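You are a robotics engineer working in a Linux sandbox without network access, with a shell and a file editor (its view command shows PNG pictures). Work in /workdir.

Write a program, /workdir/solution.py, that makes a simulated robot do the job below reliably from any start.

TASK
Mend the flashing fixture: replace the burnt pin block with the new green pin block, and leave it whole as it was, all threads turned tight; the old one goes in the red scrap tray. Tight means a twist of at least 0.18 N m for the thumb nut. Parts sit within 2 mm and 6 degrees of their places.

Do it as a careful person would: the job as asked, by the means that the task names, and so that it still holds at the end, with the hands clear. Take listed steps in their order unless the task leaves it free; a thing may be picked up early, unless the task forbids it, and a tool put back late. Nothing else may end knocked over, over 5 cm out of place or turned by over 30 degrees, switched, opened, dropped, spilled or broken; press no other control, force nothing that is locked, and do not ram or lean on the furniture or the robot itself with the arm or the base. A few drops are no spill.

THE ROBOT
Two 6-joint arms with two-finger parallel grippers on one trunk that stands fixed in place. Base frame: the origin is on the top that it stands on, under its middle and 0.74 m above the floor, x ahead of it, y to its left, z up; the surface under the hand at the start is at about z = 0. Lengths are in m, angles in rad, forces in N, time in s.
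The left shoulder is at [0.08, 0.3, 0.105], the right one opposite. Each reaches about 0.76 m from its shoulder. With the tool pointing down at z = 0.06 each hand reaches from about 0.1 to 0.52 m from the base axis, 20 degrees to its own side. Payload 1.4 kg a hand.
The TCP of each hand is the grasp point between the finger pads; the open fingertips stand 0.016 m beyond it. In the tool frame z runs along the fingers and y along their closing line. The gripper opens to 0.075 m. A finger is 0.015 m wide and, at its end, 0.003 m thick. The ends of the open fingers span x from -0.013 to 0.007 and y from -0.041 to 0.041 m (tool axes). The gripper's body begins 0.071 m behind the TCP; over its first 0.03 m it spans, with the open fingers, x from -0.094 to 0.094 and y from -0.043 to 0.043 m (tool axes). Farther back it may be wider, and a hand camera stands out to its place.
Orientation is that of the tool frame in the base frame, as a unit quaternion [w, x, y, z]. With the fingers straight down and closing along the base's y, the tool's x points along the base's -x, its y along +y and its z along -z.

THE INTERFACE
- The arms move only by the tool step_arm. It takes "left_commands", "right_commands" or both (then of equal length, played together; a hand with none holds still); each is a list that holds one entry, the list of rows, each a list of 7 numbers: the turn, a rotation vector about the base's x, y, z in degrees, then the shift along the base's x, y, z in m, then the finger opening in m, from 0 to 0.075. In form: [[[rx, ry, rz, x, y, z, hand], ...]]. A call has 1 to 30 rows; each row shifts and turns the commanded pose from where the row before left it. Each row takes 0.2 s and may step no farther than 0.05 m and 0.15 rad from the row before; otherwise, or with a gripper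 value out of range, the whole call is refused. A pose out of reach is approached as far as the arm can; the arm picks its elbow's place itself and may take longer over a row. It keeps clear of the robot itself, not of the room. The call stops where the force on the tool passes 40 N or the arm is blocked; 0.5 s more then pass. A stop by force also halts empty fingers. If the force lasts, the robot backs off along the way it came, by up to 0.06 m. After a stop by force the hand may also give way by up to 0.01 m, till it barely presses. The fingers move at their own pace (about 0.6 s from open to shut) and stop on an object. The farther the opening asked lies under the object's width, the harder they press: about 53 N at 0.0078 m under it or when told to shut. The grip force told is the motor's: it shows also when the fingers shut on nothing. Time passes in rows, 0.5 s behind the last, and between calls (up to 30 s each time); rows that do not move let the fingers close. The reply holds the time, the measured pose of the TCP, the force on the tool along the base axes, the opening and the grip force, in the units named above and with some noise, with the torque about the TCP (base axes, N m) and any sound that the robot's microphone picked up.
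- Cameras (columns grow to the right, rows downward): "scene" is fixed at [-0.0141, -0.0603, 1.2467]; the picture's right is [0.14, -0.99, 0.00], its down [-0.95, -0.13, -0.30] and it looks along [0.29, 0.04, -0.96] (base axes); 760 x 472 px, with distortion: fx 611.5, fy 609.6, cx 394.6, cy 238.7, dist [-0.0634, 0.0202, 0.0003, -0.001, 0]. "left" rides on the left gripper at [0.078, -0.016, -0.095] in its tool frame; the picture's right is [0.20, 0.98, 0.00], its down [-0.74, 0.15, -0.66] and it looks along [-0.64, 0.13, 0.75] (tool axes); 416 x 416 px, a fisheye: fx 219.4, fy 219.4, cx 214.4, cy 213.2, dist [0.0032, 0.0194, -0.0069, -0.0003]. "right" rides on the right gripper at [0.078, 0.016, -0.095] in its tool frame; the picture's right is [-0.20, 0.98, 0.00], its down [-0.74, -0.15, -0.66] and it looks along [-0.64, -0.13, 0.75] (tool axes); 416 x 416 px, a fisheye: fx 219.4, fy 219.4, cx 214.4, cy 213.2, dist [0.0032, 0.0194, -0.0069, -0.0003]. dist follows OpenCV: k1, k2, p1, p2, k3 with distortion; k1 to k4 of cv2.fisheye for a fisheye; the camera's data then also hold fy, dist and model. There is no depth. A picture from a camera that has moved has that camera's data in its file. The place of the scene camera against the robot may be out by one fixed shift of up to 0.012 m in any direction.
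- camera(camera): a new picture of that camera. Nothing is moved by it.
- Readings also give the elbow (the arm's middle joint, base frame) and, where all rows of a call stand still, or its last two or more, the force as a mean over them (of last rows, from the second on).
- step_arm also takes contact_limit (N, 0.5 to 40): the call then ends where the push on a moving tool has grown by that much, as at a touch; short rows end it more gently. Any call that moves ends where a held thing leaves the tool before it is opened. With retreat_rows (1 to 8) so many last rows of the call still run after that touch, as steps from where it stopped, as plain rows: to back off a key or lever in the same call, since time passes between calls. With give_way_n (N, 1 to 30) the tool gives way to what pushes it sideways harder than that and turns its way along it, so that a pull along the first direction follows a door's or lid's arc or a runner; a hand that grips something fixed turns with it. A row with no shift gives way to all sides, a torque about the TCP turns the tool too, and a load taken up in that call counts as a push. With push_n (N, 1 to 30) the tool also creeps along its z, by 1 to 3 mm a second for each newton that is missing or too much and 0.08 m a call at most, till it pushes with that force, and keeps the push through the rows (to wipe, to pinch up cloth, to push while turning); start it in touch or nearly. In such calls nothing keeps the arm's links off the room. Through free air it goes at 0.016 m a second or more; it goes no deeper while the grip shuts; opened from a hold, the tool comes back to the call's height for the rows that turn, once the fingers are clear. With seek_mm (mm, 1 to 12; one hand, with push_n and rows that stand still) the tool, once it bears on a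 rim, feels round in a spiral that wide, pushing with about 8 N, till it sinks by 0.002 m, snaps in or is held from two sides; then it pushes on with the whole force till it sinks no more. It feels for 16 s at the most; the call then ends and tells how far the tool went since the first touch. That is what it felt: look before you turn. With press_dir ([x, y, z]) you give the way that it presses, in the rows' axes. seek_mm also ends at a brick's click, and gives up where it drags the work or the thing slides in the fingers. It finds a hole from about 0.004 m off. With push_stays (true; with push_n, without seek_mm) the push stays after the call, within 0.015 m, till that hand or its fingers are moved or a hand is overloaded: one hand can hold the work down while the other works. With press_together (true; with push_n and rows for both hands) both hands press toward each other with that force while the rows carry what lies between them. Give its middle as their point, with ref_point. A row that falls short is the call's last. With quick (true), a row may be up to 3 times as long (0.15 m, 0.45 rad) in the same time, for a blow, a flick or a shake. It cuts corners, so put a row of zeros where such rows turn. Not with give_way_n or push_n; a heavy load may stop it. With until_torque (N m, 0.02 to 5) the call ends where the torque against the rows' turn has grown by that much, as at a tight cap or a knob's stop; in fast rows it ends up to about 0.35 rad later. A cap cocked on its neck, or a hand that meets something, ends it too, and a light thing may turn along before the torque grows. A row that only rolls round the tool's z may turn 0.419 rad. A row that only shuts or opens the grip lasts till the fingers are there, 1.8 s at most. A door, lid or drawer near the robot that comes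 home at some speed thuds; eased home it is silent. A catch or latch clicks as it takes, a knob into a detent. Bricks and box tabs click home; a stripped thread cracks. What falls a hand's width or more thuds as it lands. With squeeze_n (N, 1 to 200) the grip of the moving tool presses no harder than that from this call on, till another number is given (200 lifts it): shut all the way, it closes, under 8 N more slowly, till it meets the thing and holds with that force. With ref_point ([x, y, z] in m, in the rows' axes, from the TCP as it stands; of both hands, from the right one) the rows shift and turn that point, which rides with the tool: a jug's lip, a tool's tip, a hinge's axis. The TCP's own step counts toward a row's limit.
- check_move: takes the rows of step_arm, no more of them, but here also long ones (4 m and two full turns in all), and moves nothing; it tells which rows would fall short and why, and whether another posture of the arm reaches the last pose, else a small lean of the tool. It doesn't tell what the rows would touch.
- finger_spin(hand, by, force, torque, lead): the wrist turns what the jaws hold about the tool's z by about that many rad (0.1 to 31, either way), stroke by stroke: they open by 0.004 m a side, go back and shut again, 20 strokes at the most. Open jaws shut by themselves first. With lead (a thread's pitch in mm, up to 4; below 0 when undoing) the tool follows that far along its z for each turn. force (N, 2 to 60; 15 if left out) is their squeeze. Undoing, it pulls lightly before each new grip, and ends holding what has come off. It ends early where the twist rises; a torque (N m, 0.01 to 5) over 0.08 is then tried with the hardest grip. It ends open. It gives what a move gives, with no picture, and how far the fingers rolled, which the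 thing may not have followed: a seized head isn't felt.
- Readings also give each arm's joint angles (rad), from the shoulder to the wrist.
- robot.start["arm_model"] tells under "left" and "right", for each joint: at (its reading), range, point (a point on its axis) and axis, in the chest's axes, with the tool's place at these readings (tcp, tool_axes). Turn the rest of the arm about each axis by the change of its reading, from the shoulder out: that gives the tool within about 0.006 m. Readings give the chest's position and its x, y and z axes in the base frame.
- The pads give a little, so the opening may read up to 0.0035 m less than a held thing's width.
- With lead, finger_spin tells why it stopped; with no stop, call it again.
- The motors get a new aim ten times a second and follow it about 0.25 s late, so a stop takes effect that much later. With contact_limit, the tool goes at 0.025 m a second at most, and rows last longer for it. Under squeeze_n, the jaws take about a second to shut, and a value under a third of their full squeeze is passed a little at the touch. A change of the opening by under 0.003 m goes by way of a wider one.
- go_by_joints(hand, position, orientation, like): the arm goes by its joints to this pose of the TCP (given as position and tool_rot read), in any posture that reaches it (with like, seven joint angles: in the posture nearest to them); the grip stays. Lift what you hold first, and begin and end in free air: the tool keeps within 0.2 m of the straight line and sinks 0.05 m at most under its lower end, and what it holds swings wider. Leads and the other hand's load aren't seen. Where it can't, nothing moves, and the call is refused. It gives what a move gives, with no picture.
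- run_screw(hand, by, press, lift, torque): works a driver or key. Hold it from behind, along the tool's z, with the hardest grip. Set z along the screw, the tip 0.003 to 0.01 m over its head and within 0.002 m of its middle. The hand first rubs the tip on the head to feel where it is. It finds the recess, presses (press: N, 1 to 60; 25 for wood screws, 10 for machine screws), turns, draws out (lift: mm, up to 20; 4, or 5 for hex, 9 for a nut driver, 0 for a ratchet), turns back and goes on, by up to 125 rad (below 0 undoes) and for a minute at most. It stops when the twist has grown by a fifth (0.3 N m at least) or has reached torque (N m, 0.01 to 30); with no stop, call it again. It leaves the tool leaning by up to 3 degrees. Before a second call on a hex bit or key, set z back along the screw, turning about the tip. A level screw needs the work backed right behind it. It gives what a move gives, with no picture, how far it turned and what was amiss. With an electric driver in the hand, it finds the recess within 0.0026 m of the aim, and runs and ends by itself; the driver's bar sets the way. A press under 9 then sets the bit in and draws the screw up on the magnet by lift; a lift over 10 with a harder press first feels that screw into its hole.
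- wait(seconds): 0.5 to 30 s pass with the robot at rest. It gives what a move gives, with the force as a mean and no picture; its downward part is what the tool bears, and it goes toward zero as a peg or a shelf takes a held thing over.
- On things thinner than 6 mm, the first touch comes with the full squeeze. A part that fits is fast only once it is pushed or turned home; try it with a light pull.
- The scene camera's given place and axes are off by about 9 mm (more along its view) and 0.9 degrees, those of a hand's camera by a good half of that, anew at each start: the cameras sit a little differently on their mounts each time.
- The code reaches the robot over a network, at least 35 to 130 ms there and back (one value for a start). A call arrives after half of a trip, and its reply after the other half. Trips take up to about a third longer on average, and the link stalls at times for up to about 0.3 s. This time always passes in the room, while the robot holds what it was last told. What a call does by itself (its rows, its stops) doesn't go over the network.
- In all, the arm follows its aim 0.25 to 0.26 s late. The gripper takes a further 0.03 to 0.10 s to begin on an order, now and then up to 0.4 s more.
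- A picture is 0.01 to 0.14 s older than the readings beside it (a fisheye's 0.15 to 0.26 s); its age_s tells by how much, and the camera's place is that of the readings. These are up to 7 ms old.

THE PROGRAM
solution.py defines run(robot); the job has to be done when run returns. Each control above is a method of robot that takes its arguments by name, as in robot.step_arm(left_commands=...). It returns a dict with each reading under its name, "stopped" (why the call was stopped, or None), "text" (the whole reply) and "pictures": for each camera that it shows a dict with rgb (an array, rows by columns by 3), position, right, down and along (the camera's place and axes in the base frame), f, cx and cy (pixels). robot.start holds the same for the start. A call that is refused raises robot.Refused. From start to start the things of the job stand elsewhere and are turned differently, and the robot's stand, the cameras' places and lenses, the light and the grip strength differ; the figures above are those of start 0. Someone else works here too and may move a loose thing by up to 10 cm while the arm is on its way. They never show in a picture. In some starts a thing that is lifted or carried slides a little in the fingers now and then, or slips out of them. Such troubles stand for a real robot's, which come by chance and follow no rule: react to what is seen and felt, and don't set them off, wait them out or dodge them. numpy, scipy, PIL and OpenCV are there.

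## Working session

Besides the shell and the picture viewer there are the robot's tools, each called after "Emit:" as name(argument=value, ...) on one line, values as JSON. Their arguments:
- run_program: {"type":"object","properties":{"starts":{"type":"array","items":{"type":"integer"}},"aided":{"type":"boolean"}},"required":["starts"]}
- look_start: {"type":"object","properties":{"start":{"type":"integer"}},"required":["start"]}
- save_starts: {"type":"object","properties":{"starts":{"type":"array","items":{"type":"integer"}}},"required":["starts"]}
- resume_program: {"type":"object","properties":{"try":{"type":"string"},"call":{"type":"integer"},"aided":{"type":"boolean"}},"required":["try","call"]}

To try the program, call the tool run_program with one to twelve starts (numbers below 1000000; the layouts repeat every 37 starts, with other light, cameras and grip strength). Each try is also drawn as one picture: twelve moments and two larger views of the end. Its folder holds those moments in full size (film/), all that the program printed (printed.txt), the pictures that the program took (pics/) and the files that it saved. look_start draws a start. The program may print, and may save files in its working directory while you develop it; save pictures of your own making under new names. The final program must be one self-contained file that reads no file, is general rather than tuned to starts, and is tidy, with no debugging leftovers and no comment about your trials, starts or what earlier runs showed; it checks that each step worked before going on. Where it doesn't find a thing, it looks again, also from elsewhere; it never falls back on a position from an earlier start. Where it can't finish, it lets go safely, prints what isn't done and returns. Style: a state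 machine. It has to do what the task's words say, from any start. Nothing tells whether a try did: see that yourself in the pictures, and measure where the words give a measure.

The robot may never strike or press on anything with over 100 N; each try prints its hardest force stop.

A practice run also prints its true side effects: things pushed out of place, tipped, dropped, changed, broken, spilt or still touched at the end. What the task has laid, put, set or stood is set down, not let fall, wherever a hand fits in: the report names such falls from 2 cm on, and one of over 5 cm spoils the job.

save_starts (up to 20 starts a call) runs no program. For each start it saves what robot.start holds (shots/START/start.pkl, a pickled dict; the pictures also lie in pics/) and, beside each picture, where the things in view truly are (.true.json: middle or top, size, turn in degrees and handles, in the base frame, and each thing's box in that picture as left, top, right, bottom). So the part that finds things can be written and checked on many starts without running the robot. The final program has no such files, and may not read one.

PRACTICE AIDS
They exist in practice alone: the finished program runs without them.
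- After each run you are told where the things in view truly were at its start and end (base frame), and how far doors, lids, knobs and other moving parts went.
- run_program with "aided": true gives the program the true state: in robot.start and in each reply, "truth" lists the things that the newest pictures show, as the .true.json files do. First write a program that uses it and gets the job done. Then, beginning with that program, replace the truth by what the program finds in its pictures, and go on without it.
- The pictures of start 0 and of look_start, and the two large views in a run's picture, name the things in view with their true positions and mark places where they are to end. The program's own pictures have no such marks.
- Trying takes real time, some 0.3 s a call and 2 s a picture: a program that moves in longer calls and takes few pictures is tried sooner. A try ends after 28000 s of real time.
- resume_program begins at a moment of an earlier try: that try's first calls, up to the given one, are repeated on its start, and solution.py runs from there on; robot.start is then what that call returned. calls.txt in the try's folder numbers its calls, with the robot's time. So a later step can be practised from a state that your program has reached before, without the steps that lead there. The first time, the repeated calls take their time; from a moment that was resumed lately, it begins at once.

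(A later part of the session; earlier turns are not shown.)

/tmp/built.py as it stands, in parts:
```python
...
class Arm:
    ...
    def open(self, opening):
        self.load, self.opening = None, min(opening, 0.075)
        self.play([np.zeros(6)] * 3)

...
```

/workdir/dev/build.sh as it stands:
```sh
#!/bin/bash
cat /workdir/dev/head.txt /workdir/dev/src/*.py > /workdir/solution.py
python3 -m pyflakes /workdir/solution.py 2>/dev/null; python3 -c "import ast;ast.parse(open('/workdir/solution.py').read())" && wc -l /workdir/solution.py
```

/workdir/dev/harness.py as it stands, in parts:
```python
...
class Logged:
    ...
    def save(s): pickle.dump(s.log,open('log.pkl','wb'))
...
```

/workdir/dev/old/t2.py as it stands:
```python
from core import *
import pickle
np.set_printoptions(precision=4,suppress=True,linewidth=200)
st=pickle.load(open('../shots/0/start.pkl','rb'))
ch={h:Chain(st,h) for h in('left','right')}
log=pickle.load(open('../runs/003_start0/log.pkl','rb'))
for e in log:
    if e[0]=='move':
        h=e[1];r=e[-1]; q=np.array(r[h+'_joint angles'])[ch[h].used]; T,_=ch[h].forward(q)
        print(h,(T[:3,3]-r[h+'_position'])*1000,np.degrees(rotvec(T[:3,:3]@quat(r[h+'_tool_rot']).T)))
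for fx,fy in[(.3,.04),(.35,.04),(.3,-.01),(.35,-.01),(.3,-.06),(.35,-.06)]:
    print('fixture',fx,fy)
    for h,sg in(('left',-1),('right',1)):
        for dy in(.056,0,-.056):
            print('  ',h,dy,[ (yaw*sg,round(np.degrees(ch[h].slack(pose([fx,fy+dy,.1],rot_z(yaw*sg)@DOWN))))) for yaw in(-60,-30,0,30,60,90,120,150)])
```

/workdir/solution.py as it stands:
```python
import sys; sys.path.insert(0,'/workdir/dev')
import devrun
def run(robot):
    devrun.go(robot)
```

```bash
cd /workdir; cp -r dev/src dev/src_bak7; bash dev/build.sh; awk 'length>122' solution.py | head; cp solution.py dev/solution_v1.py
```

```text
1884 /workdir/solution.py
        block = (90, (0, 0, 0.018), 0.022, grips([(0, 0, 0.0095)], 0.042, 0.062, (0, 90, 180, 270), (0, -10, 10, -20, 20)))
```

Emit:
run_program(starts=[81,82,83,84,85,86,87,88,89,90,92,93], aided=false)

```text
start 81: the program ran to its end; ended at 1109 s after 574 calls; force stops 0; side effects: none; picture: runs/032_start81/film.png
truly, at the start (base frame, m): green pin block middle [0.215, -0.194, 0.009], turned -18.0 degrees; nest plate middle [0.3, -0.01, 0.037], turned -90.0 degrees; reference board middle [0.3, -0.01, 0.041], turned -90.0 degrees; red bridge middle [0.3, -0.01, 0.05], turned -90.0 degrees; thumb nut middle [0.3, 0.046, 0.066], turned -90.0 degrees; thumb nut middle [0.3, -0.066, 0.066], turned -90.0 degrees; red scrap tray top [0.398, -0.191, 0.004], turned -74.0 degrees; white plug middle [0.351, 0.291, 0.005], turned -90.0 degrees; white plug middle [0.351, 0.245, 0.005], turned -90.0 degrees; blue plug middle [0.348, 0.345, 0.005], turned -90.0 degrees; red scrap tray middle [0.398, -0.191, 0.014], turned -74.0 degrees; docked watch head middle [0.469, 0.42, 0.051], turned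 -20.0 degrees; blue plug middle [0.347, 0.391, 0.005], turned -90.0 degrees; red plug middle [0.348, 0.445, 0.005], turned -90.0 degrees; white lead middle [0.229, 0.268, 0.002]; blue lead middle [0.229, 0.368, 0.002]
truly, at the end (base frame, m): green pin block middle [0.3, -0.01, 0.027], turned -90.0 degrees; nest plate middle [0.3, -0.01, 0.037], turned -90.0 degrees; reference board middle [0.301, -0.009, 0.041], turned -89.0 degrees; red bridge middle [0.3, -0.01, 0.05], turned -90.0 degrees; thumb nut middle [0.3, 0.046, 0.066], turned -73.0 degrees; thumb nut middle [0.3, -0.066, 0.066], turned 57.0 degrees; burnt pin block middle [0.401, -0.192, 0.013], turned -164.0 degrees; red scrap tray top [0.398, -0.191, 0.004], turned -74.0 degrees; white plug middle [0.351, 0.291, 0.005], turned -90.0 degrees; white plug middle [0.351, 0.245, 0.005], turned -90.0 degrees; blue plug middle [0.348, 0.345, 0.005], turned -90.0 degrees; red scrap tray middle [0.398, -0.191, 0.014], turned -74.0 degrees; blue plug middle [0.347, 0.391, 0.005], turned -90.0 degrees; docked watch head middle [0.469, 0.42, 0.051], turned -20.0 degrees; red plug middle [0.348, 0.445, 0.005], turned -90.0 degrees; white lead middle [0.229, 0.268, 0.002]
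the reference board does not show clearly in the fingers
seat, green pin block: it slipped out of the fingers
seat, nest plate: it slipped out of the fingers
seat, reference board: it stays 0.0026 m from its place
Done: the green pin block is fitted, both nuts are tight and the burnt block is in the tray.

start 82: the program ran to its end; ended at 1238 s after 635 calls; force stops 0; side effects: none; picture: runs/032_start82/film.png
truly, at the start (base frame, m): green pin block middle [0.369, 0.213, 0.009], turned -72.0 degrees; nest plate middle [0.3, 0.04, 0.037], turned -90.0 degrees; reference board middle [0.3, 0.04, 0.041], turned -90.0 degrees; red bridge middle [0.3, 0.04, 0.05], turned -90.0 degrees; thumb nut middle [0.3, 0.096, 0.066], turned -90.0 degrees; thumb nut middle [0.3, -0.016, 0.066], turned -90.0 degrees; burnt pin block middle [0.3, 0.04, 0.027], turned -90.0 degrees; red scrap tray top [0.245, -0.163, 0.004], turned -106.0 degrees; white plug middle [0.351, 0.295, 0.005], turned -90.0 degrees; white plug middle [0.351, 0.341, 0.005], turned -90.0 degrees; blue plug middle [0.348, 0.395, 0.005], turned -90.0 degrees; blue plug middle [0.347, 0.441, 0.005], turned -90.0 degrees; docked watch head middle [0.469, 0.47, 0.051], turned -20.0 degrees; white lead middle [0.229, 0.318, 0.002]; red plug middle [0.348, 0.495, 0.005], turned -90.0 degrees; red scrap tray middle [0.245, -0.163, 0.014], turned -106.0 degrees
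truly, at the end (base frame, m): green pin block middle [0.3, 0.04, 0.027], turned -90.0 degrees; nest plate middle [0.3, 0.04, 0.037], turned -90.0 degrees; reference board middle [0.3, 0.04, 0.041], turned -89.0 degrees; red bridge middle [0.3, 0.04, 0.05], turned -90.0 degrees; thumb nut middle [0.3, 0.096, 0.066], turned 133.0 degrees; thumb nut middle [0.3, -0.016, 0.066], turned 37.0 degrees; burnt pin block middle [0.248, -0.164, 0.013], turned -16.0 degrees; red scrap tray top [0.245, -0.163, 0.004], turned -106.0 degrees; white plug middle [0.351, 0.295, 0.005], turned -90.0 degrees; blue plug middle [0.348, 0.395, 0.005], turned -90.0 degrees; blue plug middle [0.347, 0.441, 0.005], turned -90.0 degrees; docked watch head middle [0.469, 0.47, 0.051], turned -20.0 degrees; white lead middle [0.229, 0.318, 0.002]; red scrap tray middle [0.245, -0.163, 0.014], turned -106.0 degrees; blue lead middle [0.229, 0.418, 0.002]; fixture leaflet middle [0.547, -0.088, 0.133], turned -79.0 degrees
verify, reference board: it does not sit in its place
Done: the green pin block is fitted, both nuts are tight and the burnt block is in the tray.

start 83: the program ran to its end; ended at 1139 s after 558 calls; force stops 0; side effects: none; picture: runs/032_start83/film.png
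truly, at the start (base frame, m): green pin block middle [0.285, 0.195, 0.009], turned -172.0 degrees; nest plate middle [0.35, 0.04, 0.037], turned -90.0 degrees; reference board middle [0.35, 0.04, 0.041], turned -90.0 degrees; red bridge middle [0.35, 0.04, 0.05], turned -90.0 degrees; thumb nut middle [0.35, 0.096, 0.066], turned -90.0 degrees; thumb nut middle [0.35, -0.016, 0.066], turned -90.0 degrees; burnt pin block middle [0.35, 0.04, 0.027], turned -90.0 degrees; red scrap tray top [0.269, -0.155, 0.004], turned -57.0 degrees; white plug middle [0.401, 0.295, 0.005], turned -90.0 degrees; white plug middle [0.401, 0.341, 0.005], turned -90.0 degrees; blue plug middle [0.398, 0.395, 0.005], turned -90.0 degrees; white lead middle [0.279, 0.318, 0.002]; blue plug middle [0.397, 0.441, 0.005], turned -90.0 degrees; blue lead middle [0.279, 0.418, 0.002]; red scrap tray middle [0.269, -0.155, 0.014], turned -57.0 degrees; docked watch head middle [0.519, 0.47, 0.051], turned -20.0 degrees
truly, at the end (base frame, m): green pin block middle [0.35, 0.04, 0.027], turned -90.0 degrees; nest plate middle [0.35, 0.04, 0.037], turned -90.0 degrees; reference board middle [0.35, 0.04, 0.041], turned -90.0 degrees; red bridge middle [0.35, 0.04, 0.05], turned -90.0 degrees; thumb nut middle [0.35, 0.096, 0.066], turned -88.0 degrees; thumb nut middle [0.35, -0.016, 0.066], turned 169.0 degrees; burnt pin block middle [0.274, -0.151, 0.013], turned -146.0 degrees; red scrap tray top [0.269, -0.155, 0.004], turned -57.0 degrees; white plug middle [0.401, 0.295, 0.005], turned -90.0 degrees; white plug middle [0.401, 0.341, 0.005], turned -90.0 degrees; blue plug middle [0.398, 0.395, 0.005], turned -90.0 degrees; white lead middle [0.279, 0.318, 0.002]; blue lead middle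 [0.279, 0.418, 0.002]; red scrap tray middle [0.269, -0.155, 0.014], turned -57.0 degrees; fixture leaflet middle [0.592, -0.063, 0.133], turned -83.0 degrees; wiring chart middle [0.687, 0.568, 0.144], turned -90.0 degrees
Done: the green pin block is fitted, both nuts are tight and the burnt block is in the tray.

start 84: the program ran to its end; ended at 1125 s after 562 calls; force stops 0; side effects: none; picture: runs/032_start84/film.png
truly, at the start (base frame, m): green pin block middle [0.4, 0.025, 0.009], turned 149.0 degrees; nest plate middle [0.3, 0.04, 0.037], turned -90.0 degrees; reference board middle [0.3, 0.04, 0.041], turned -90.0 degrees; red bridge middle [0.3, 0.04, 0.05], turned -90.0 degrees; thumb nut middle [0.3, 0.096, 0.066], turned -90.0 degrees; thumb nut middle [0.3, -0.016, 0.066], turned -90.0 degrees; red scrap tray top [0.272, -0.142, 0.004], turned -122.0 degrees; white plug middle [0.351, 0.295, 0.005], turned -90.0 degrees; white plug middle [0.351, 0.341, 0.005], turned -90.0 degrees; blue plug middle [0.348, 0.395, 0.005], turned -90.0 degrees; blue plug middle [0.347, 0.441, 0.005], turned -90.0 degrees; docked watch head middle [0.469, 0.47, 0.051], turned -20.0 degrees; white lead middle [0.229, 0.318, 0.002]; red plug middle [0.348, 0.495, 0.005], turned -90.0 degrees; blue lead middle [0.229, 0.418, 0.002]; red scrap tray middle [0.272, -0.142, 0.014], turned -122.0 degrees
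truly, at the end (base frame, m): green pin block middle [0.3, 0.04, 0.027], turned -90.0 degrees; nest plate middle [0.3, 0.04, 0.037], turned -90.0 degrees; reference board middle [0.301, 0.04, 0.041], turned -89.0 degrees; red bridge middle [0.3, 0.04, 0.05], turned -90.0 degrees; thumb nut middle [0.3, 0.096, 0.066], turned -31.0 degrees; thumb nut middle [0.3, -0.016, 0.066], turned 43.0 degrees; burnt pin block middle [0.275, -0.141, 0.013], turned -123.0 degrees; red scrap tray top [0.272, -0.142, 0.004], turned -122.0 degrees; white plug middle [0.351, 0.295, 0.005], turned -90.0 degrees; white plug middle [0.351, 0.341, 0.005], turned -90.0 degrees; blue plug middle [0.348, 0.395, 0.005], turned -90.0 degrees; blue plug middle [0.347, 0.441, 0.005], turned -90.0 degrees; docked watch head middle [0.469, 0.47, 0.051], turned -20.0 degrees; white lead middle [0.229, 0.318, 0.002]; red plug middle [0.348, 0.495, 0.005], turned -90.0 degrees; blue lead middle [0.229, 0.418, 0.002]
Done: the green pin block is fitted, both nuts are tight and the burnt block is in the tray.

start 85: the program ran to its end; ended at 1314 s after 676 calls; force stops 0; side effects: none; picture: runs/032_start85/film.png
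truly, at the start (base frame, m): green pin block middle [0.451, 0.178, 0.009], turned -25.0 degrees; nest plate middle [0.35, 0.04, 0.037], turned -90.0 degrees; reference board middle [0.35, 0.04, 0.041], turned -90.0 degrees; red bridge middle [0.35, 0.04, 0.05], turned -90.0 degrees; thumb nut middle [0.35, 0.096, 0.066], turned -90.0 degrees; thumb nut middle [0.35, -0.016, 0.066], turned -90.0 degrees; burnt pin block middle [0.35, 0.04, 0.027], turned -90.0 degrees; red scrap tray top [0.371, -0.193, 0.004], turned -53.0 degrees; white plug middle [0.401, 0.295, 0.005], turned -90.0 degrees; white plug middle [0.401, 0.341, 0.005], turned -90.0 degrees; blue plug middle [0.398, 0.395, 0.005], turned -90.0 degrees; red scrap tray middle [0.371, -0.193, 0.014], turned -53.0 degrees; white lead middle [0.279, 0.318, 0.002]; blue plug middle [0.397, 0.441, 0.005], turned -90.0 degrees; blue lead middle [0.279, 0.418, 0.002]; docked watch head middle [0.519, 0.47, 0.051], turned -20.0 degrees
truly, at the end (base frame, m): green pin block middle [0.35, 0.04, 0.027], turned -90.0 degrees; nest plate middle [0.35, 0.04, 0.037], turned -90.0 degrees; reference board middle [0.351, 0.039, 0.041], turned -91.0 degrees; red bridge middle [0.35, 0.04, 0.05], turned -90.0 degrees; thumb nut middle [0.35, 0.096, 0.066], turned -90.0 degrees; thumb nut middle [0.35, -0.016, 0.066], turned 172.0 degrees; burnt pin block middle [0.371, -0.193, 0.013], turned -144.0 degrees; red scrap tray top [0.371, -0.193, 0.004], turned -53.0 degrees; white plug middle [0.401, 0.341, 0.005], turned -90.0 degrees; red scrap tray middle [0.371, -0.193, 0.014], turned -53.0 degrees; white lead middle [0.279, 0.318, 0.002]; blue lead middle [0.279, 0.418, 0.002]; docked watch head middle [0.519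, 0.47, 0.051], turned -20.0 degrees; red lead middle [0.279, 0.518, 0.002]; fixture leaflet middle [0.626, 0.033, 0.133], turned -87.0 degrees; wiring chart middle [0.687, 0.568, 0.144], turned -90.0 degrees
Done: the green pin block is fitted, both nuts are tight and the burnt block is in the tray.

start 86: the program ran to its end; ended at 1422 s after 715 calls; force stops 0; side effects: none; picture: runs/032_start86/film.png
truly, at the start (base frame, m): green pin block middle [0.448, 0.176, 0.009], turned -19.0 degrees; nest plate middle [0.35, -0.01, 0.037], turned -90.0 degrees; reference board middle [0.35, -0.01, 0.041], turned -90.0 degrees; red bridge middle [0.35, -0.01, 0.05], turned -90.0 degrees; thumb nut middle [0.35, 0.046, 0.066], turned -90.0 degrees; thumb nut middle [0.35, -0.066, 0.066], turned -90.0 degrees; burnt pin block middle [0.35, -0.01, 0.027], turned -90.0 degrees; red scrap tray top [0.335, -0.196, 0.004], turned -83.0 degrees; white plug middle [0.401, 0.291, 0.005], turned -90.0 degrees; white plug middle [0.401, 0.245, 0.005], turned -90.0 degrees; blue plug middle [0.398, 0.345, 0.005], turned -90.0 degrees; blue plug middle [0.397, 0.391, 0.005], turned -90.0 degrees; red scrap tray middle [0.335, -0.196, 0.014], turned -83.0 degrees; white lead middle [0.279, 0.268, 0.002]; docked watch head middle [0.519, 0.42, 0.051], turned -20.0 degrees; blue lead middle [0.279, 0.368, 0.002]
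truly, at the end (base frame, m): green pin block middle [0.35, -0.01, 0.027], turned -90.0 degrees; nest plate middle [0.35, -0.01, 0.037], turned -90.0 degrees; reference board middle [0.351, -0.009, 0.041], turned -88.0 degrees; red bridge middle [0.35, -0.01, 0.05], turned -90.0 degrees; thumb nut middle [0.35, 0.046, 0.066], turned 5.0 degrees; thumb nut middle [0.35, -0.066, 0.066], turned 60.0 degrees; burnt pin block middle [0.337, -0.197, 0.013], turned -83.0 degrees; red scrap tray top [0.335, -0.196, 0.004], turned -83.0 degrees; white plug middle [0.401, 0.291, 0.005], turned -90.0 degrees; white plug middle [0.401, 0.245, 0.005], turned -90.0 degrees; red scrap tray middle [0.335, -0.196, 0.014], turned -83.0 degrees; white lead middle [0.279, 0.268, 0.002]; docked watch head middle [0.519, 0.42, 0.051], turned -20.0 degrees; blue lead middle [0.279, 0.368, 0.002]; red lead middle [0.279, 0.468, 0.002]; fixture leaflet middle [0.645, -0.082, 0.133], turned -95.0 degrees
verify, reference board: it does not sit in its place
seat, reference board: it stays 0.0036 m from its place
verify, reference board: it does not sit in its place
Done: the green pin block is fitted, both nuts are tight and the burnt block is in the tray.

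start 87: the program ran to its end; ended at 1468 s after 725 calls; force stops 0; side effects: none; picture: runs/032_start87/film.png
truly, at the start (base frame, m): green pin block middle [0.249, 0.211, 0.009], turned -135.0 degrees; nest plate middle [0.35, 0.04, 0.037], turned -90.0 degrees; reference board middle [0.35, 0.04, 0.041], turned -90.0 degrees; red bridge middle [0.35, 0.04, 0.05], turned -90.0 degrees; thumb nut middle [0.35, 0.096, 0.066], turned -90.0 degrees; thumb nut middle [0.35, -0.016, 0.066], turned -90.0 degrees; burnt pin block middle [0.35, 0.04, 0.027], turned -90.0 degrees; red scrap tray top [0.298, -0.176, 0.004], turned -59.0 degrees; white plug middle [0.401, 0.295, 0.005], turned -90.0 degrees; white plug middle [0.401, 0.341, 0.005], turned -90.0 degrees; blue plug middle [0.398, 0.395, 0.005], turned -90.0 degrees; white lead middle [0.279, 0.318, 0.002]; blue plug middle [0.397, 0.441, 0.005], turned -90.0 degrees; red scrap tray middle [0.298, -0.176, 0.014], turned -59.0 degrees; blue lead middle [0.279, 0.418, 0.002]; docked watch head middle [0.519, 0.47, 0.051], turned -20.0 degrees
truly, at the end (base frame, m): green pin block middle [0.35, 0.04, 0.027], turned -90.0 degrees; nest plate middle [0.35, 0.04, 0.037], turned -90.0 degrees; reference board middle [0.351, 0.039, 0.041], turned -89.0 degrees; red bridge middle [0.35, 0.04, 0.05], turned -90.0 degrees; thumb nut middle [0.35, 0.096, 0.066], turned -39.0 degrees; thumb nut middle [0.35, -0.016, 0.066], turned 77.0 degrees; burnt pin block middle [0.298, -0.177, 0.013], turned 31.0 degrees; red scrap tray top [0.298, -0.176, 0.004], turned -59.0 degrees; white plug middle [0.401, 0.295, 0.005], turned -90.0 degrees; white plug middle [0.401, 0.341, 0.005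], turned -90.0 degrees; blue plug middle [0.398, 0.395, 0.005], turned -90.0 degrees; white lead middle [0.279, 0.318, 0.002]; blue plug middle [0.397, 0.441, 0.005], turned -90.0 degrees; red scrap tray middle [0.298, -0.176, 0.014], turned -59.0 degrees; blue lead middle [0.279, 0.418, 0.002]; docked watch head middle [0.519, 0.47, 0.051], turned -20.0 degrees
seat, green pin block: it slipped out of the fingers
find, green pin block: the green pin block was not found
find, green pin block: the green pin block was not found
seat, green pin block: it slipped out of the fingers
seat, left thumb nut: it stays 0.0026 m from its place
Done: the green pin block is fitted, both nuts are tight and the burnt block is in the tray.

start 88: the program ran to its end; ended at 1230 s after 599 calls; force stops 0; side effects: none; picture: runs/032_start88/film.png
truly, at the start (base frame, m): green pin block middle [0.367, -0.055, 0.009], turned 164.0 degrees; nest plate middle [0.3, 0.04, 0.037], turned -90.0 degrees; reference board middle [0.3, 0.04, 0.041], turned -90.0 degrees; red bridge middle [0.3, 0.04, 0.05], turned -90.0 degrees; thumb nut middle [0.3, 0.096, 0.066], turned -90.0 degrees; thumb nut middle [0.3, -0.016, 0.066], turned -90.0 degrees; red scrap tray top [0.258, -0.158, 0.004], turned -100.0 degrees; white plug middle [0.351, 0.295, 0.005], turned -90.0 degrees; white plug middle [0.351, 0.341, 0.005], turned -90.0 degrees; blue plug middle [0.348, 0.395, 0.005], turned -90.0 degrees; blue plug middle [0.347, 0.441, 0.005], turned -90.0 degrees; docked watch head middle [0.469, 0.47, 0.051], turned -20.0 degrees; white lead middle [0.229, 0.318, 0.002]; red scrap tray middle [0.258, -0.158, 0.014], turned -100.0 degrees; red plug middle [0.348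, 0.495, 0.005], turned -90.0 degrees; blue lead middle [0.229, 0.418, 0.002]
truly, at the end (base frame, m): green pin block middle [0.3, 0.04, 0.027], turned -90.0 degrees; nest plate middle [0.3, 0.04, 0.037], turned -90.0 degrees; reference board middle [0.3, 0.039, 0.041], turned -89.0 degrees; red bridge middle [0.3, 0.04, 0.05], turned -90.0 degrees; thumb nut middle [0.3, 0.096, 0.066], turned -128.0 degrees; thumb nut middle [0.3, -0.016, 0.066], turned -20.0 degrees; burnt pin block middle [0.261, -0.158, 0.013], turned -10.0 degrees; red scrap tray top [0.258, -0.158, 0.004], turned -100.0 degrees; white plug middle [0.351, 0.295, 0.005], turned -90.0 degrees; white plug middle [0.351, 0.341, 0.005], turned -90.0 degrees; blue plug middle [0.348, 0.395, 0.005], turned -90.0 degrees; blue plug middle [0.347, 0.441, 0.005], turned -90.0 degrees; docked watch head middle [0.469, 0.47, 0.051], turned -20.0 degrees; white lead middle [0.229, 0.318, 0.002]; red scrap tray middle [0.258, -0.158, 0.014], turned -100.0 degrees; red plug middle [0.348, 0.495, 0.005], turned -90.0 degrees
seat, left thumb nut: it stays 0.0020 m from its place
Done: the green pin block is fitted, both nuts are tight and the burnt block is in the tray.

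start 89: the program ran to its end; ended at 1206 s after 598 calls; force stops 0; side effects: none; picture: runs/032_start89/film.png
truly, at the start (base frame, m): green pin block middle [0.334, 0.152, 0.009], turned -129.0 degrees; nest plate middle [0.35, -0.01, 0.037], turned -90.0 degrees; reference board middle [0.35, -0.01, 0.041], turned -90.0 degrees; red bridge middle [0.35, -0.01, 0.05], turned -90.0 degrees; thumb nut middle [0.35, 0.046, 0.066], turned -90.0 degrees; thumb nut middle [0.35, -0.066, 0.066], turned -90.0 degrees; burnt pin block middle [0.35, -0.01, 0.027], turned -90.0 degrees; red scrap tray top [0.374, -0.182, 0.004], turned -89.0 degrees; white plug middle [0.401, 0.291, 0.005], turned -90.0 degrees; white plug middle [0.401, 0.245, 0.005], turned -90.0 degrees; blue plug middle [0.398, 0.345, 0.005], turned -90.0 degrees; blue plug middle [0.397, 0.391, 0.005], turned -90.0 degrees; red scrap tray middle [0.374, -0.182, 0.014], turned -89.0 degrees; white lead middle [0.279, 0.268, 0.002]; blue lead middle [0.279, 0.368, 0.002]; docked watch head middle [0.519, 0.42, 0.051], turned -20.0 degrees
truly, at the end (base frame, m): green pin block middle [0.35, -0.01, 0.027], turned -90.0 degrees; nest plate middle [0.35, -0.011, 0.037], turned -90.0 degrees; reference board middle [0.351, -0.011, 0.041], turned -89.0 degrees; red bridge middle [0.35, -0.01, 0.05], turned -90.0 degrees; thumb nut middle [0.35, 0.046, 0.066], turned 57.0 degrees; thumb nut middle [0.35, -0.066, 0.066], turned 84.0 degrees; burnt pin block middle [0.377, -0.181, 0.013], turned 1.0 degrees; red scrap tray top [0.374, -0.182, 0.004], turned -89.0 degrees; white plug middle [0.401, 0.291, 0.005], turned -90.0 degrees; white plug middle [0.401, 0.245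, 0.005], turned -90.0 degrees; blue plug middle [0.398, 0.345, 0.005], turned -90.0 degrees; blue plug middle [0.397, 0.391, 0.005], turned -90.0 degrees; white lead middle [0.279, 0.268, 0.002]; red scrap tray middle [0.374, -0.182, 0.014], turned -89.0 degrees; blue lead middle [0.279, 0.368, 0.002]; red plug middle [0.398, 0.445, 0.005], turned -90.0 degrees
Done: the green pin block is fitted, both nuts are tight and the burnt block is in the tray.

start 90: the program ran to its end; ended at 671 s after 308 calls; force stops 0; side effects: fx block is still touched; picture: runs/032_start90/film.png
truly, at the start (base frame, m): green pin block middle [0.308, 0.113, 0.009], turned 103.0 degrees; nest plate middle [0.3, -0.06, 0.037], turned -90.0 degrees; reference board middle [0.3, -0.06, 0.041], turned -90.0 degrees; red bridge middle [0.3, -0.06, 0.05], turned -90.0 degrees; thumb nut middle [0.3, -0.004, 0.066], turned -90.0 degrees; thumb nut middle [0.3, -0.116, 0.066], turned -90.0 degrees; red scrap tray top [0.29, -0.233, 0.004], turned -91.0 degrees; docked watch head middle [0.469, 0.37, 0.051], turned -20.0 degrees; blue plug middle [0.348, 0.295, 0.005], turned -90.0 degrees; blue plug middle [0.347, 0.341, 0.005], turned -90.0 degrees; white plug middle [0.351, 0.241, 0.005], turned -90.0 degrees; white plug middle [0.351, 0.195, 0.005], turned -90.0 degrees; red plug middle [0.348, 0.395, 0.005], turned -90.0 degrees; red scrap tray middle [0.29, -0.233, 0.014], turned -91.0 degrees; docked watch head middle [0.469, 0.462, 0.051], turned -20.0 degrees; red plug middle [0.347, 0.441, 0.005], turned -90.0 degrees
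truly, at the end (base frame, m): green pin block middle [0.394, 0.285, 0.118], turned 91.0 degrees; nest plate middle [0.195, -0.058, 0.003], turned -90.0 degrees; reference board middle [0.194, -0.186, 0.004], turned -90.0 degrees; red bridge middle [0.197, 0.066, 0.01], turned -180.0 degrees; thumb nut middle [0.362, 0.064, 0.007], turned 91.0 degrees; thumb nut middle [0.196, -0.242, 0.007], turned -64.0 degrees; burnt pin block middle [0.293, -0.231, 0.013], turned -91.0 degrees; red scrap tray top [0.29, -0.233, 0.004], turned -91.0 degrees; blue plug middle [0.348, 0.295, 0.005], turned -90.0 degrees; docked watch head middle [0.469, 0.37, 0.051], turned -20.0 degrees; white plug middle [0.351, 0.241, 0.005], turned -90.0 degrees; blue plug middle [0.347, 0.341, 0.005], turned -90.0 degrees; white plug middle [0.351, 0.195, 0.005], turned -90.0 degrees; red plug middle [0.348, 0.395, 0.005], turned -90.0 degrees; red scrap tray middle [0.29, -0.233, 0.014], turned -91.0 degrees; red plug middle [0.347, 0.441, 0.005], turned -90.0 degrees
park, green pin block: there is no room to put the green pin block down
park, green pin block: there is no room to put the green pin block down
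park, green pin block: there is no room to put the green pin block down
park, green pin block: there is no room to put the green pin block down
park, green pin block: there is no room to put the green pin block down
park, green pin block: there is no room to put the green pin block down
park, green pin block: there is no room to put the green pin block down
park, green pin block: there is no room to put the green pin block down
park, green pin block: there is no room to put the green pin block down
park, green pin block: there is no room to put the green pin block down
Not done: the green pin block is not in its place; the nest plate is not in its place; the reference board is not in its place; the red bridge is not in its place; the left thumb nut is not in its place; the right thumb nut is not in its place; the left thumb nut is not tight; the right thumb nut is not tight

start 92: the program ran to its end; ended at 1555 s after 821 calls; force stops 0; side effects: none; picture: runs/032_start92/film.png
truly, at the start (base frame, m): green pin block middle [0.372, 0.149, 0.009], turned 109.0 degrees; nest plate middle [0.35, -0.01, 0.037], turned -90.0 degrees; reference board middle [0.35, -0.01, 0.041], turned -90.0 degrees; red bridge middle [0.35, -0.01, 0.05], turned -90.0 degrees; thumb nut middle [0.35, 0.046, 0.066], turned -90.0 degrees; thumb nut middle [0.35, -0.066, 0.066], turned -90.0 degrees; red scrap tray top [0.41, -0.192, 0.004], turned -74.0 degrees; white plug middle [0.401, 0.291, 0.005], turned -90.0 degrees; blue plug middle [0.398, 0.345, 0.005], turned -90.0 degrees; white plug middle [0.401, 0.245, 0.005], turned -90.0 degrees; blue plug middle [0.397, 0.391, 0.005], turned -90.0 degrees; red scrap tray middle [0.41, -0.192, 0.014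], turned -74.0 degrees; white lead middle [0.279, 0.268, 0.002]; blue lead middle [0.279, 0.368, 0.002]; red plug middle [0.398, 0.445, 0.005], turned -90.0 degrees; red plug middle [0.397, 0.491, 0.005], turned -90.0 degrees
truly, at the end (base frame, m): green pin block middle [0.35, -0.01, 0.027], turned -90.0 degrees; nest plate middle [0.35, -0.01, 0.037], turned -90.0 degrees; reference board middle [0.35, -0.009, 0.041], turned -92.0 degrees; red bridge middle [0.35, -0.01, 0.05], turned -90.0 degrees; thumb nut middle [0.35, 0.046, 0.066], turned -105.0 degrees; thumb nut middle [0.35, -0.066, 0.066], turned -111.0 degrees; burnt pin block middle [0.412, -0.193, 0.013], turned 106.0 degrees; red scrap tray top [0.41, -0.192, 0.004], turned -74.0 degrees; white plug middle [0.401, 0.291, 0.005], turned -90.0 degrees; blue plug middle [0.398, 0.345, 0.005], turned -90.0 degrees; white plug middle [0.401, 0.245, 0.005], turned -90.0 degrees; blue plug middle [0.397, 0.391, 0.005], turned -90.0 degrees; red scrap tray middle [0.41, -0.192, 0.014], turned -74.0 degrees; white lead middle [0.279, 0.268, 0.002]; blue lead middle [0.279, 0.368, 0.002]; red plug middle [0.397, 0.491, 0.005], turned -90.0 degrees
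the reference board does not show clearly in the fingers
seat, green pin block: it stays 0.0062 m from its place
seat, green pin block: it stays 0.0055 m from its place
seat, green pin block: it stays 0.0093 m from its place
seat, green pin block: it stays 0.0028 m from its place
seat, green pin block: it stays 0.0088 m from its place
verify, reference board: it does not sit in its place
Done: the green pin block is fitted, both nuts are tight and the burnt block is in the tray.

start 93: the program ran to its end; ended at 1105 s after 552 calls; force stops 0; side effects: none; picture: runs/032_start93/film.png
truly, at the start (base frame, m): green pin block middle [0.154, 0.09, 0.009], turned -65.0 degrees; nest plate middle [0.3, 0.04, 0.037], turned -90.0 degrees; reference board middle [0.3, 0.04, 0.041], turned -90.0 degrees; red bridge middle [0.3, 0.04, 0.05], turned -90.0 degrees; thumb nut middle [0.3, 0.096, 0.066], turned -90.0 degrees; thumb nut middle [0.3, -0.016, 0.066], turned -90.0 degrees; burnt pin block middle [0.3, 0.04, 0.027], turned -90.0 degrees; red scrap tray top [0.312, -0.167, 0.004], turned -90.0 degrees; white plug middle [0.351, 0.295, 0.005], turned -90.0 degrees; white plug middle [0.351, 0.341, 0.005], turned -90.0 degrees; blue plug middle [0.348, 0.395, 0.005], turned -90.0 degrees; red scrap tray middle [0.312, -0.167, 0.014], turned -90.0 degrees; blue plug middle [0.347, 0.441, 0.005], turned -90.0 degrees; docked watch head middle [0.469, 0.47, 0.051], turned -20.0 degrees; white lead middle [0.229, 0.318, 0.002]; red plug middle [0.348, 0.495, 0.005], turned -90.0 degrees
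truly, at the end (base frame, m): green pin block middle [0.3, 0.04, 0.027], turned -91.0 degrees; nest plate middle [0.3, 0.04, 0.037], turned -90.0 degrees; reference board middle [0.301, 0.04, 0.041], turned -90.0 degrees; red bridge middle [0.3, 0.04, 0.05], turned -90.0 degrees; thumb nut middle [0.3, 0.096, 0.066], turned -98.0 degrees; thumb nut middle [0.3, -0.016, 0.066], turned 165.0 degrees; burnt pin block middle [0.316, -0.166, 0.013], turned 0.0 degrees; red scrap tray top [0.312, -0.167, 0.004], turned -90.0 degrees; white plug middle [0.351, 0.295, 0.005], turned -90.0 degrees; white plug middle [0.351, 0.341, 0.005], turned -90.0 degrees; blue plug middle [0.348, 0.395, 0.005], turned -90.0 degrees; red scrap tray middle [0.312, -0.167, 0.014], turned -90.0 degrees; white lead middle [0.229, 0.318, 0.002]; docked watch head middle [0.469, 0.47, 0.051], turned -20.0 degrees; blue lead middle [0.229, 0.418, 0.002]; fixture leaflet middle [0.557, -0.051, 0.133], turned -75.0 degrees
Done: the green pin block is fitted, both nuts are tight and the burnt block is in the tray.
```

View /workdir/runs/032_start90/film.png

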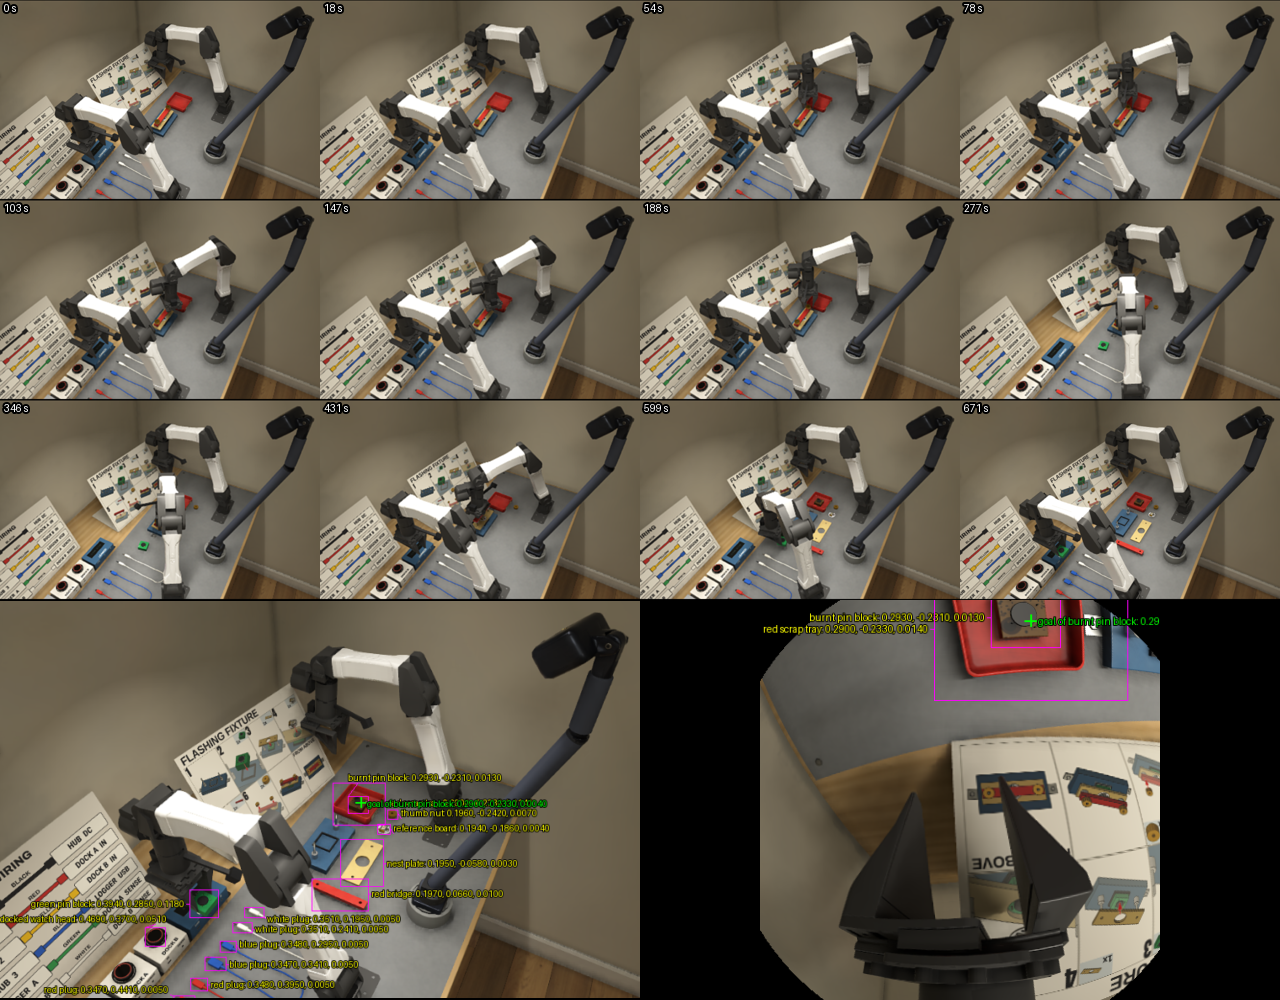

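```bash
cd /workdir; ls runs/032_start90 | head; ls runs/032_start90/pics | wc -l; tail -45 runs/032_start90/calls.txt | cut -c1-200; cat dev/devrun.py; cat dev/wrapper.py
```

```text
calls.txt
film
film.png
pics
printed.txt
solution.py
106
264 539.7 s step_arm
265 541.7 s step_arm
266 542.9 s step_arm
267 542.9 s camera
268 544.8 s step_arm
269 547.8 s step_arm
270 549.1 s step_arm
271 549.2 s camera
272 553.7 s step_arm
273 553.7 s camera
274 556.3 s step_arm
275 556.3 s camera
276 558.6 s step_arm
277 560.5 s step_arm
278 561.8 s step_arm
279 562.6 s step_arm
280 563.9 s step_arm
281 565.9 s step_arm
282 566.0 s camera
283 566.6 s check_move
284 571.3 s step_arm
285 575.1 s step_arm
286 575.2 s camera
287 575.9 s check_move
288 577.3 s step_arm
289 577.4 s camera
290 579.4 s step_arm
291 579.4 s camera
292 581.4 s step_arm
293 582.5 s step_arm
294 582.6 s camera
295 584.7 s step_arm
296 586.7 s step_arm
297 589.0 s step_arm
298 590.6 s step_arm
299 590.7 s camera
300 599.0 s step_arm
301 607.2 s step_arm
302 615.0 s step_arm
303 622.3 s step_arm
304 658.8 s step_arm
305 664.0 s step_arm
306 665.3 s step_arm
307 666.4 s step_arm
308 670.6 s step_arm
"""Development runner: traces the states, logs all calls, dumps the state at each transition."""
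import sys,os,pickle,time,json,traceback
sys.path.insert(0,'/workdir/dev')
import numpy as np
import lib
from lib import *
from harness import Logged
CFG=json.load(open('/workdir/dev/cfg.json')) if os.path.exists('/workdir/dev/cfg.json') else {}
def tstr(r,name):
    if 'nut' in name: name='thumb nut'
    t=r.truth(name) or []
    return ' '.join(f"{(np.array(x['centre'])*1000).round(1).tolist()} y{x['yaw']} t{x['tilt']}" for x in t)
def hooks(r,N):
    V=CFG.get('verbose')
    r.looks=[]
    tb=Arm.take_bearings
    def take(self,p,parts,others=(),least=.55):
        cam=p.camera; f=tb(self,p,parts,others,least)
        r.looks.append(dict(n=N(),hand=self.hand,before=cam,camera=p.camera,mount=self.mount,opening=float(self.read('opening')),parts=parts,others=others,quality=f.quality,count=f.count,step=f.step,pixels=getattr(f,'pixels',None),met=getattr(f,'met',None),hold=self.hold if self.load else None,load=self.load and self.load.name,tool=self.tool(),doubt=self.tool_doubt()))
        return f
    Arm.take_bearings=take
    lo=Arm.lower
    def lower(self,tool,expected,**k):
        x=lo(self,tool,expected,**k); print(f'    [{N()}] lower {x} z-expected {(self.tool()[2,3]-expected)*1000:.1f} xy {gap(self.tool(),tool)[:2]*1000}'); return x
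    Arm.lower=lower
    nh=Job.nut_height
    def nut_height(self,nut):
        h=nh(self,nut); r.nh.append(f'{h*1000:.1f}/{nut.frame[2,3]*1000:.1f}'); return h
    Job.nut_height=nut_height; r.nh=[]
    ss=Bench.shows_seated
    def shows_seated(self,pictures,part):
        x=ss(self,pictures,part); o=[]
        for picture in pictures:
            q,f=self.fit(picture,part,self.seat_of(part),self.FLAT); off=gap(f,self.seat_of(part)); o.append(f'{off[:2]*1000} {off[5]/DEG:.1f} q{q:.2f}')
        print(f'    [{N()}] seat off',*o,x); return x
    Bench.shows_seated=shows_seated
def go(robot):
    out=sys.stdout; sys.stdout=open('trace.txt','w',buffering=1)
    try: go2(robot)
    except Exception: traceback.print_exc(file=sys.stdout); raise
    finally:
        sys.stdout.close(); sys.stdout=out
        print(*[l[:110] for l in open('trace.txt') if not l.startswith(('[',' '))][-7:],sep='')
def go2(robot):
    r=Logged(robot); n0=0; hooks(r,lambda:n0+len(r.log)-1)
    os.makedirs('st',exist_ok=True)
    try:
        if CFG.get('resume'):
            job,name,n0=r.load(CFG['resume']); name=CFG.get('state') or name; state=getattr(job,name)
            if CFG.get('exec'): exec(CFG['exec'])
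        else:
            job=Job(r); state=job.begin
        while state:
            n=n0+len(r.log)-1; t=time.time(); name=state.__name__
            r.dump((job,name,n),f'st/{n:04d}_{name}.pkl')
            state=job.advance(state)
            p=job.part
            if name not in('choose','deliver'):
                print(f"[{n}] {name} {job.arm.hand[0]} {p.name if p else ''} {job.link.reply.get('time_s',0):.0f}s/{time.time()-t:.0f}s",tstr(r,p.name) if p else '',flush=True)
            if r.nh: print('    nut',*r.nh); r.nh.clear()
            if CFG.get('exp') and name=='allot': __import__(CFG['exp']).go(job,r); break
            if CFG.get('stop') and eval(CFG['stop']): break
    finally:
        r.save(); pickle.dump(r.looks,open('looks.pkl','wb'))
import sys; sys.path.insert(0,'/workdir/dev')
import devrun
def run(robot):
    devrun.go(robot)
```

```bash
cd /workdir/dev; cat t2.py; cat lib.py | head -60; ls ../runs | tail -40 | tr '\n' ' '; ls ../runs/032_start92/pics | wc -l;  ls ../runs/032_start92/pics | sed -n 90,200p | tr '\n' ' '
```

```text
from lib import *
class R:
    def check_move(s,**k): return {"text":""}
    class Refused(Exception): pass
ims=[]
for i in map(int,sys.argv[1:]):
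    r=R(); r.start=pickle.load(open(f'../shots/{i}/start.pkl','rb')); job=Job(r); b=job.bench; t0=time.time()
    sc=Picture(r.start['pictures']['scene']); ok=b.find_fixture(sc); b.note_mat(sc); t=truths(i); off=b.base.frame[:3,3]-np.r_[t['nest plate']['centre'][:2],0]
    o=[]
    for th,n in((b.tray,'red scrap tray'),(b.new,'green pin block')):
        th.frame=b.discover(sc,th)
        o.append(None if th.frame is None else (((th.frame[:3,3]-off-t[n]['centre'])[:2]*1000).round() if n in t else '?'))
        if th.frame is None and n in t: th.frame=flat_pose(*(t[n]['centre']+off)[:2],0,t[n]['yaw']*DEG)
    for a in job.arms: a.state[6:9]=off
    t1=time.time()
    try:
        job.allot()
        o+=[(h.arm.hand[0],round(h.effort,1)) for p in(b.plate,b.board,b.bridge,*b.nuts) for h in [job.planner.choose_hold(p,False)]]
        o+=[(h.arm.hand[0],round(h.effort,1)) for p in(b.old,b.new) for h in [job.planner.choose_hold(p,True)]]
    except Exception as e: o.append(repr(e))
    print(i,ok,*o,round(t1-t0,1),round(time.time()-t1,1))
    im=np.stack([b.bare*120]*3,-1).astype(np.uint8)
    for sh,fr in b.things()+[(p.shape,p.spot) for p in b.stack if p.spot is not None]:
        c=(apply(fr,shape_points(sh))-BENCH_CELLS[0,0])[:,1::-1]/CELL; cv2.polylines(im,[cv2.convexHull(np.round(c).astype(np.int32))],True,(255,200,0))
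    ims.append(im[::-1,::-1])
sheet(ims,3)
import glob,pickle,sys,time,json
from PIL import Image
SRC=''.join(open(f).read() for f in sorted(glob.glob('/workdir/dev/src/*.py')))
open('/tmp/built.py','w').write(SRC)
exec(compile(SRC,'/tmp/built.py','exec'))
np.set_printoptions(precision=2,suppress=True,linewidth=200)
def draw(pic,fits,S=2):
    im=cv2.resize(pic.rgb,None,fx=S,fy=S,interpolation=cv2.INTER_CUBIC)
    for f in fits:
        if hasattr(f,'pixels'):
            for p,g in zip(f.pixels,f.met): cv2.circle(im,tuple(np.round((p+.5)*S-.5).astype(int).tolist()),1,(0,255,0) if g else (255,0,255),-1)
    return im
def truths(i):
    d={}
    for c in('scene','left','right'):
        for x in json.load(open(f'/workdir/shots/{i}/pics/000_{c}.true.json'))['things']:
            if 'centre' in x: d[x['name']]=x
    return d
def topview(pic,frame,half,z,res=.0001):
    """base +x up, base +y left"""
    t=np.arange(half,-half,-res); g=np.stack(np.meshgrid(t,t,[z],indexing='ij'),-1)[:,:,0]
    px=pic.where(apply(frame,g)).astype(np.float32)
    im=cv2.remap(pic.rgb,px[...,0],px[...,1],cv2.INTER_CUBIC)
    return im
def grid(im,half,step=.005):
    im=im.copy(); n=len(im)
    for v in np.arange(-20,21)*step:
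        k=int(round((half-v)/(2*half)*n))
        if 0<=k<n: im[k,::6]=im[::6,k]=(255,0,0) if abs(v)<1e-9 else (0,255,255)
    return im
def sheet(ims,cols,out='/workdir/v/a.png'):
    h=max(i.shape[0] for i in ims); w=max(i.shape[1] for i in ims); W=np.zeros((h*((len(ims)+cols-1)//cols),w*cols,3),np.uint8)
    for k,i in enumerate(ims): W[h*(k//cols):h*(k//cols)+i.shape[0],w*(k%cols):w*(k%cols)+i.shape[1]]=i
    Image.fromarray(W).save(out)
026_start4 027_start1 027_start42 027_start49 027_start50 027_start51 027_start52 027_start54 027_start55 027_start56 027_start57 027_start58 027_start59 028_start54 029_start54 030_start54 031_start60 031_start61 031_start62 031_start63 031_start74 031_start75 031_start76 031_start77 031_start78 031_start79 031_start80 031_start91 032_start81 032_start82 032_start83 032_start84 032_start85 032_start86 032_start87 032_start88 032_start89 032_start90 032_start92 032_start93 334
275_right.png 277_right.json 277_right.png 279_right.json 279_right.png 287_right.json 287_right.png 291_left.json 291_left.png 294_left.json 294_left.png 296_left.json 296_left.png 299_left.json 299_left.png 302_left.json 302_left.png 305_left.json 305_left.png 312_left.json 312_left.png 315_left.json 315_left.png 317_left.json 317_left.png 321_left.json 321_left.png 326_left.json 326_left.png 328_left.json 328_left.png 332_left.json 332_left.png 338_left.json 338_left.png 341_left.json 341_left.png 348_left.json 348_left.png 352_left.json 352_left.png 355_left.json 355_left.png 361_left.json 361_left.png 368_left.json 368_left.png 371_left.json 371_left.png 376_left.json 376_left.png 381_left.json 381_left.png 384_left.json 384_left.png 391_left.json 391_left.png 397_left.json 397_left.png 400_left.json 400_left.png 406_left.json 406_left.png 409_left.json 409_left.png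 413_left.json 413_left.png 416_left.json 416_left.png 419_left.json 419_left.png 425_left.json 425_left.png 431_left.json 431_left.png 435_left.json 435_left.png 440_left.json 440_left.png 444_left.json 444_left.png 447_left.json 447_left.png 452_left.json 452_left.png 458_left.json 458_left.png 465_left.json 465_left.png 468_left.json 468_left.png 473_left.json 473_left.png 476_left.json 476_left.png 481_left.json 481_left.png 485_left.json 485_left.png 489_left.json 489_left.png 494_left.json 494_left.png 498_left.json 498_left.png 502_left.json 502_left.png 504_left.json 504_left.png 508_right.json 508_right.png 
```

View /workdir/runs/032_start92/film.png

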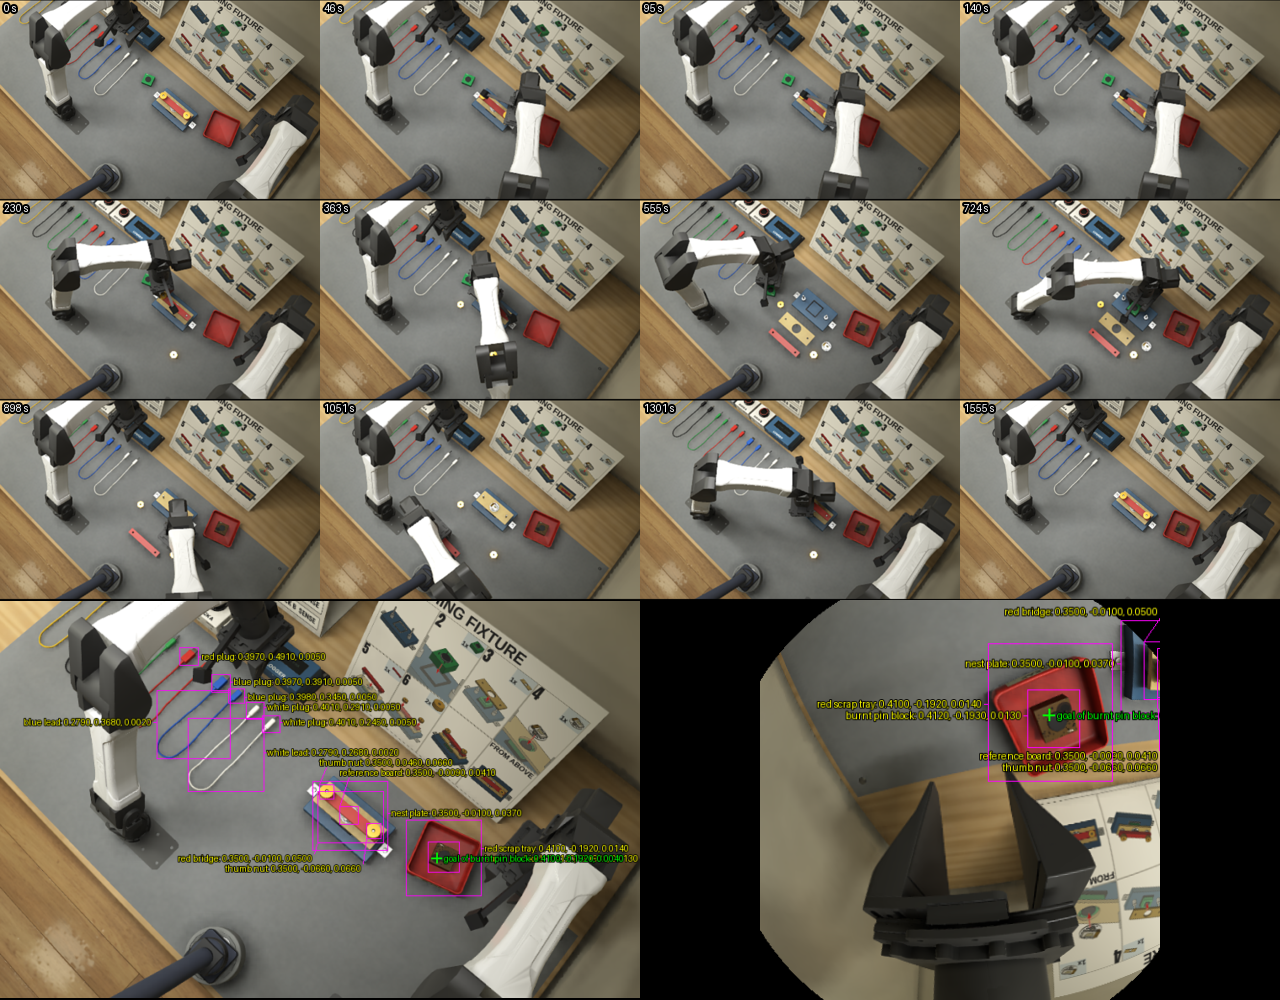

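```bash
cd /workdir/dev; cat > /tmp/m.py <<'E'
import sys,glob,cv2,numpy as np
from PIL import Image
run=sys.argv[1]; cols=int(sys.argv[2]); sc=float(sys.argv[3]); l,t,r,b=map(int,sys.argv[4].split(','))
ims=[]
for n in sys.argv[5:]:
    f=glob.glob(f'/workdir/runs/{run}/pics/{int(n):03d}_*.png')[0]
    im=np.array(Image.open(f).convert('RGB'))[t:b,l:r]; im=cv2.resize(im,None,fx=sc,fy=sc,interpolation=cv2.INTER_CUBIC)
    cv2.putText(im,n,(3,14),0,.5,(255,255,0),1); ims.append(im)
h,w=ims[0].shape[:2]; W=np.zeros((h*((len(ims)+cols-1)//cols),w*cols,3),np.uint8)
for k,i in enumerate(ims): W[h*(k//cols):h*(k//cols)+h,w*(k%cols):w*(k%cols)+w]=i
Image.fromarray(W).save('/workdir/v/a.png')
E
cp /tmp/m.py pm.py; python3 pm.py 032_start92 4 1.4 100,70,330,300 305 312 315 317 321 326 328 332 338 341 348 352 355 361 368 371; cat ../runs/032_start92/pics/321_left.json | head -c 900
```

```text
{"position": [0.2377, 0.1197, 0.1202], "right": [-0.6797, 0.7333, 0.0151], "down": [0.5667, 0.5119, 0.6456], "along": [0.4657, 0.4474, -0.7635], "f": 219.4, "cx": 214.4, "cy": 213.2, "fy": 219.4, "dist": [0.0032, 0.0194, -0.0069, -0.0003], "model": "fisheye", "age_s": 0.21}
```

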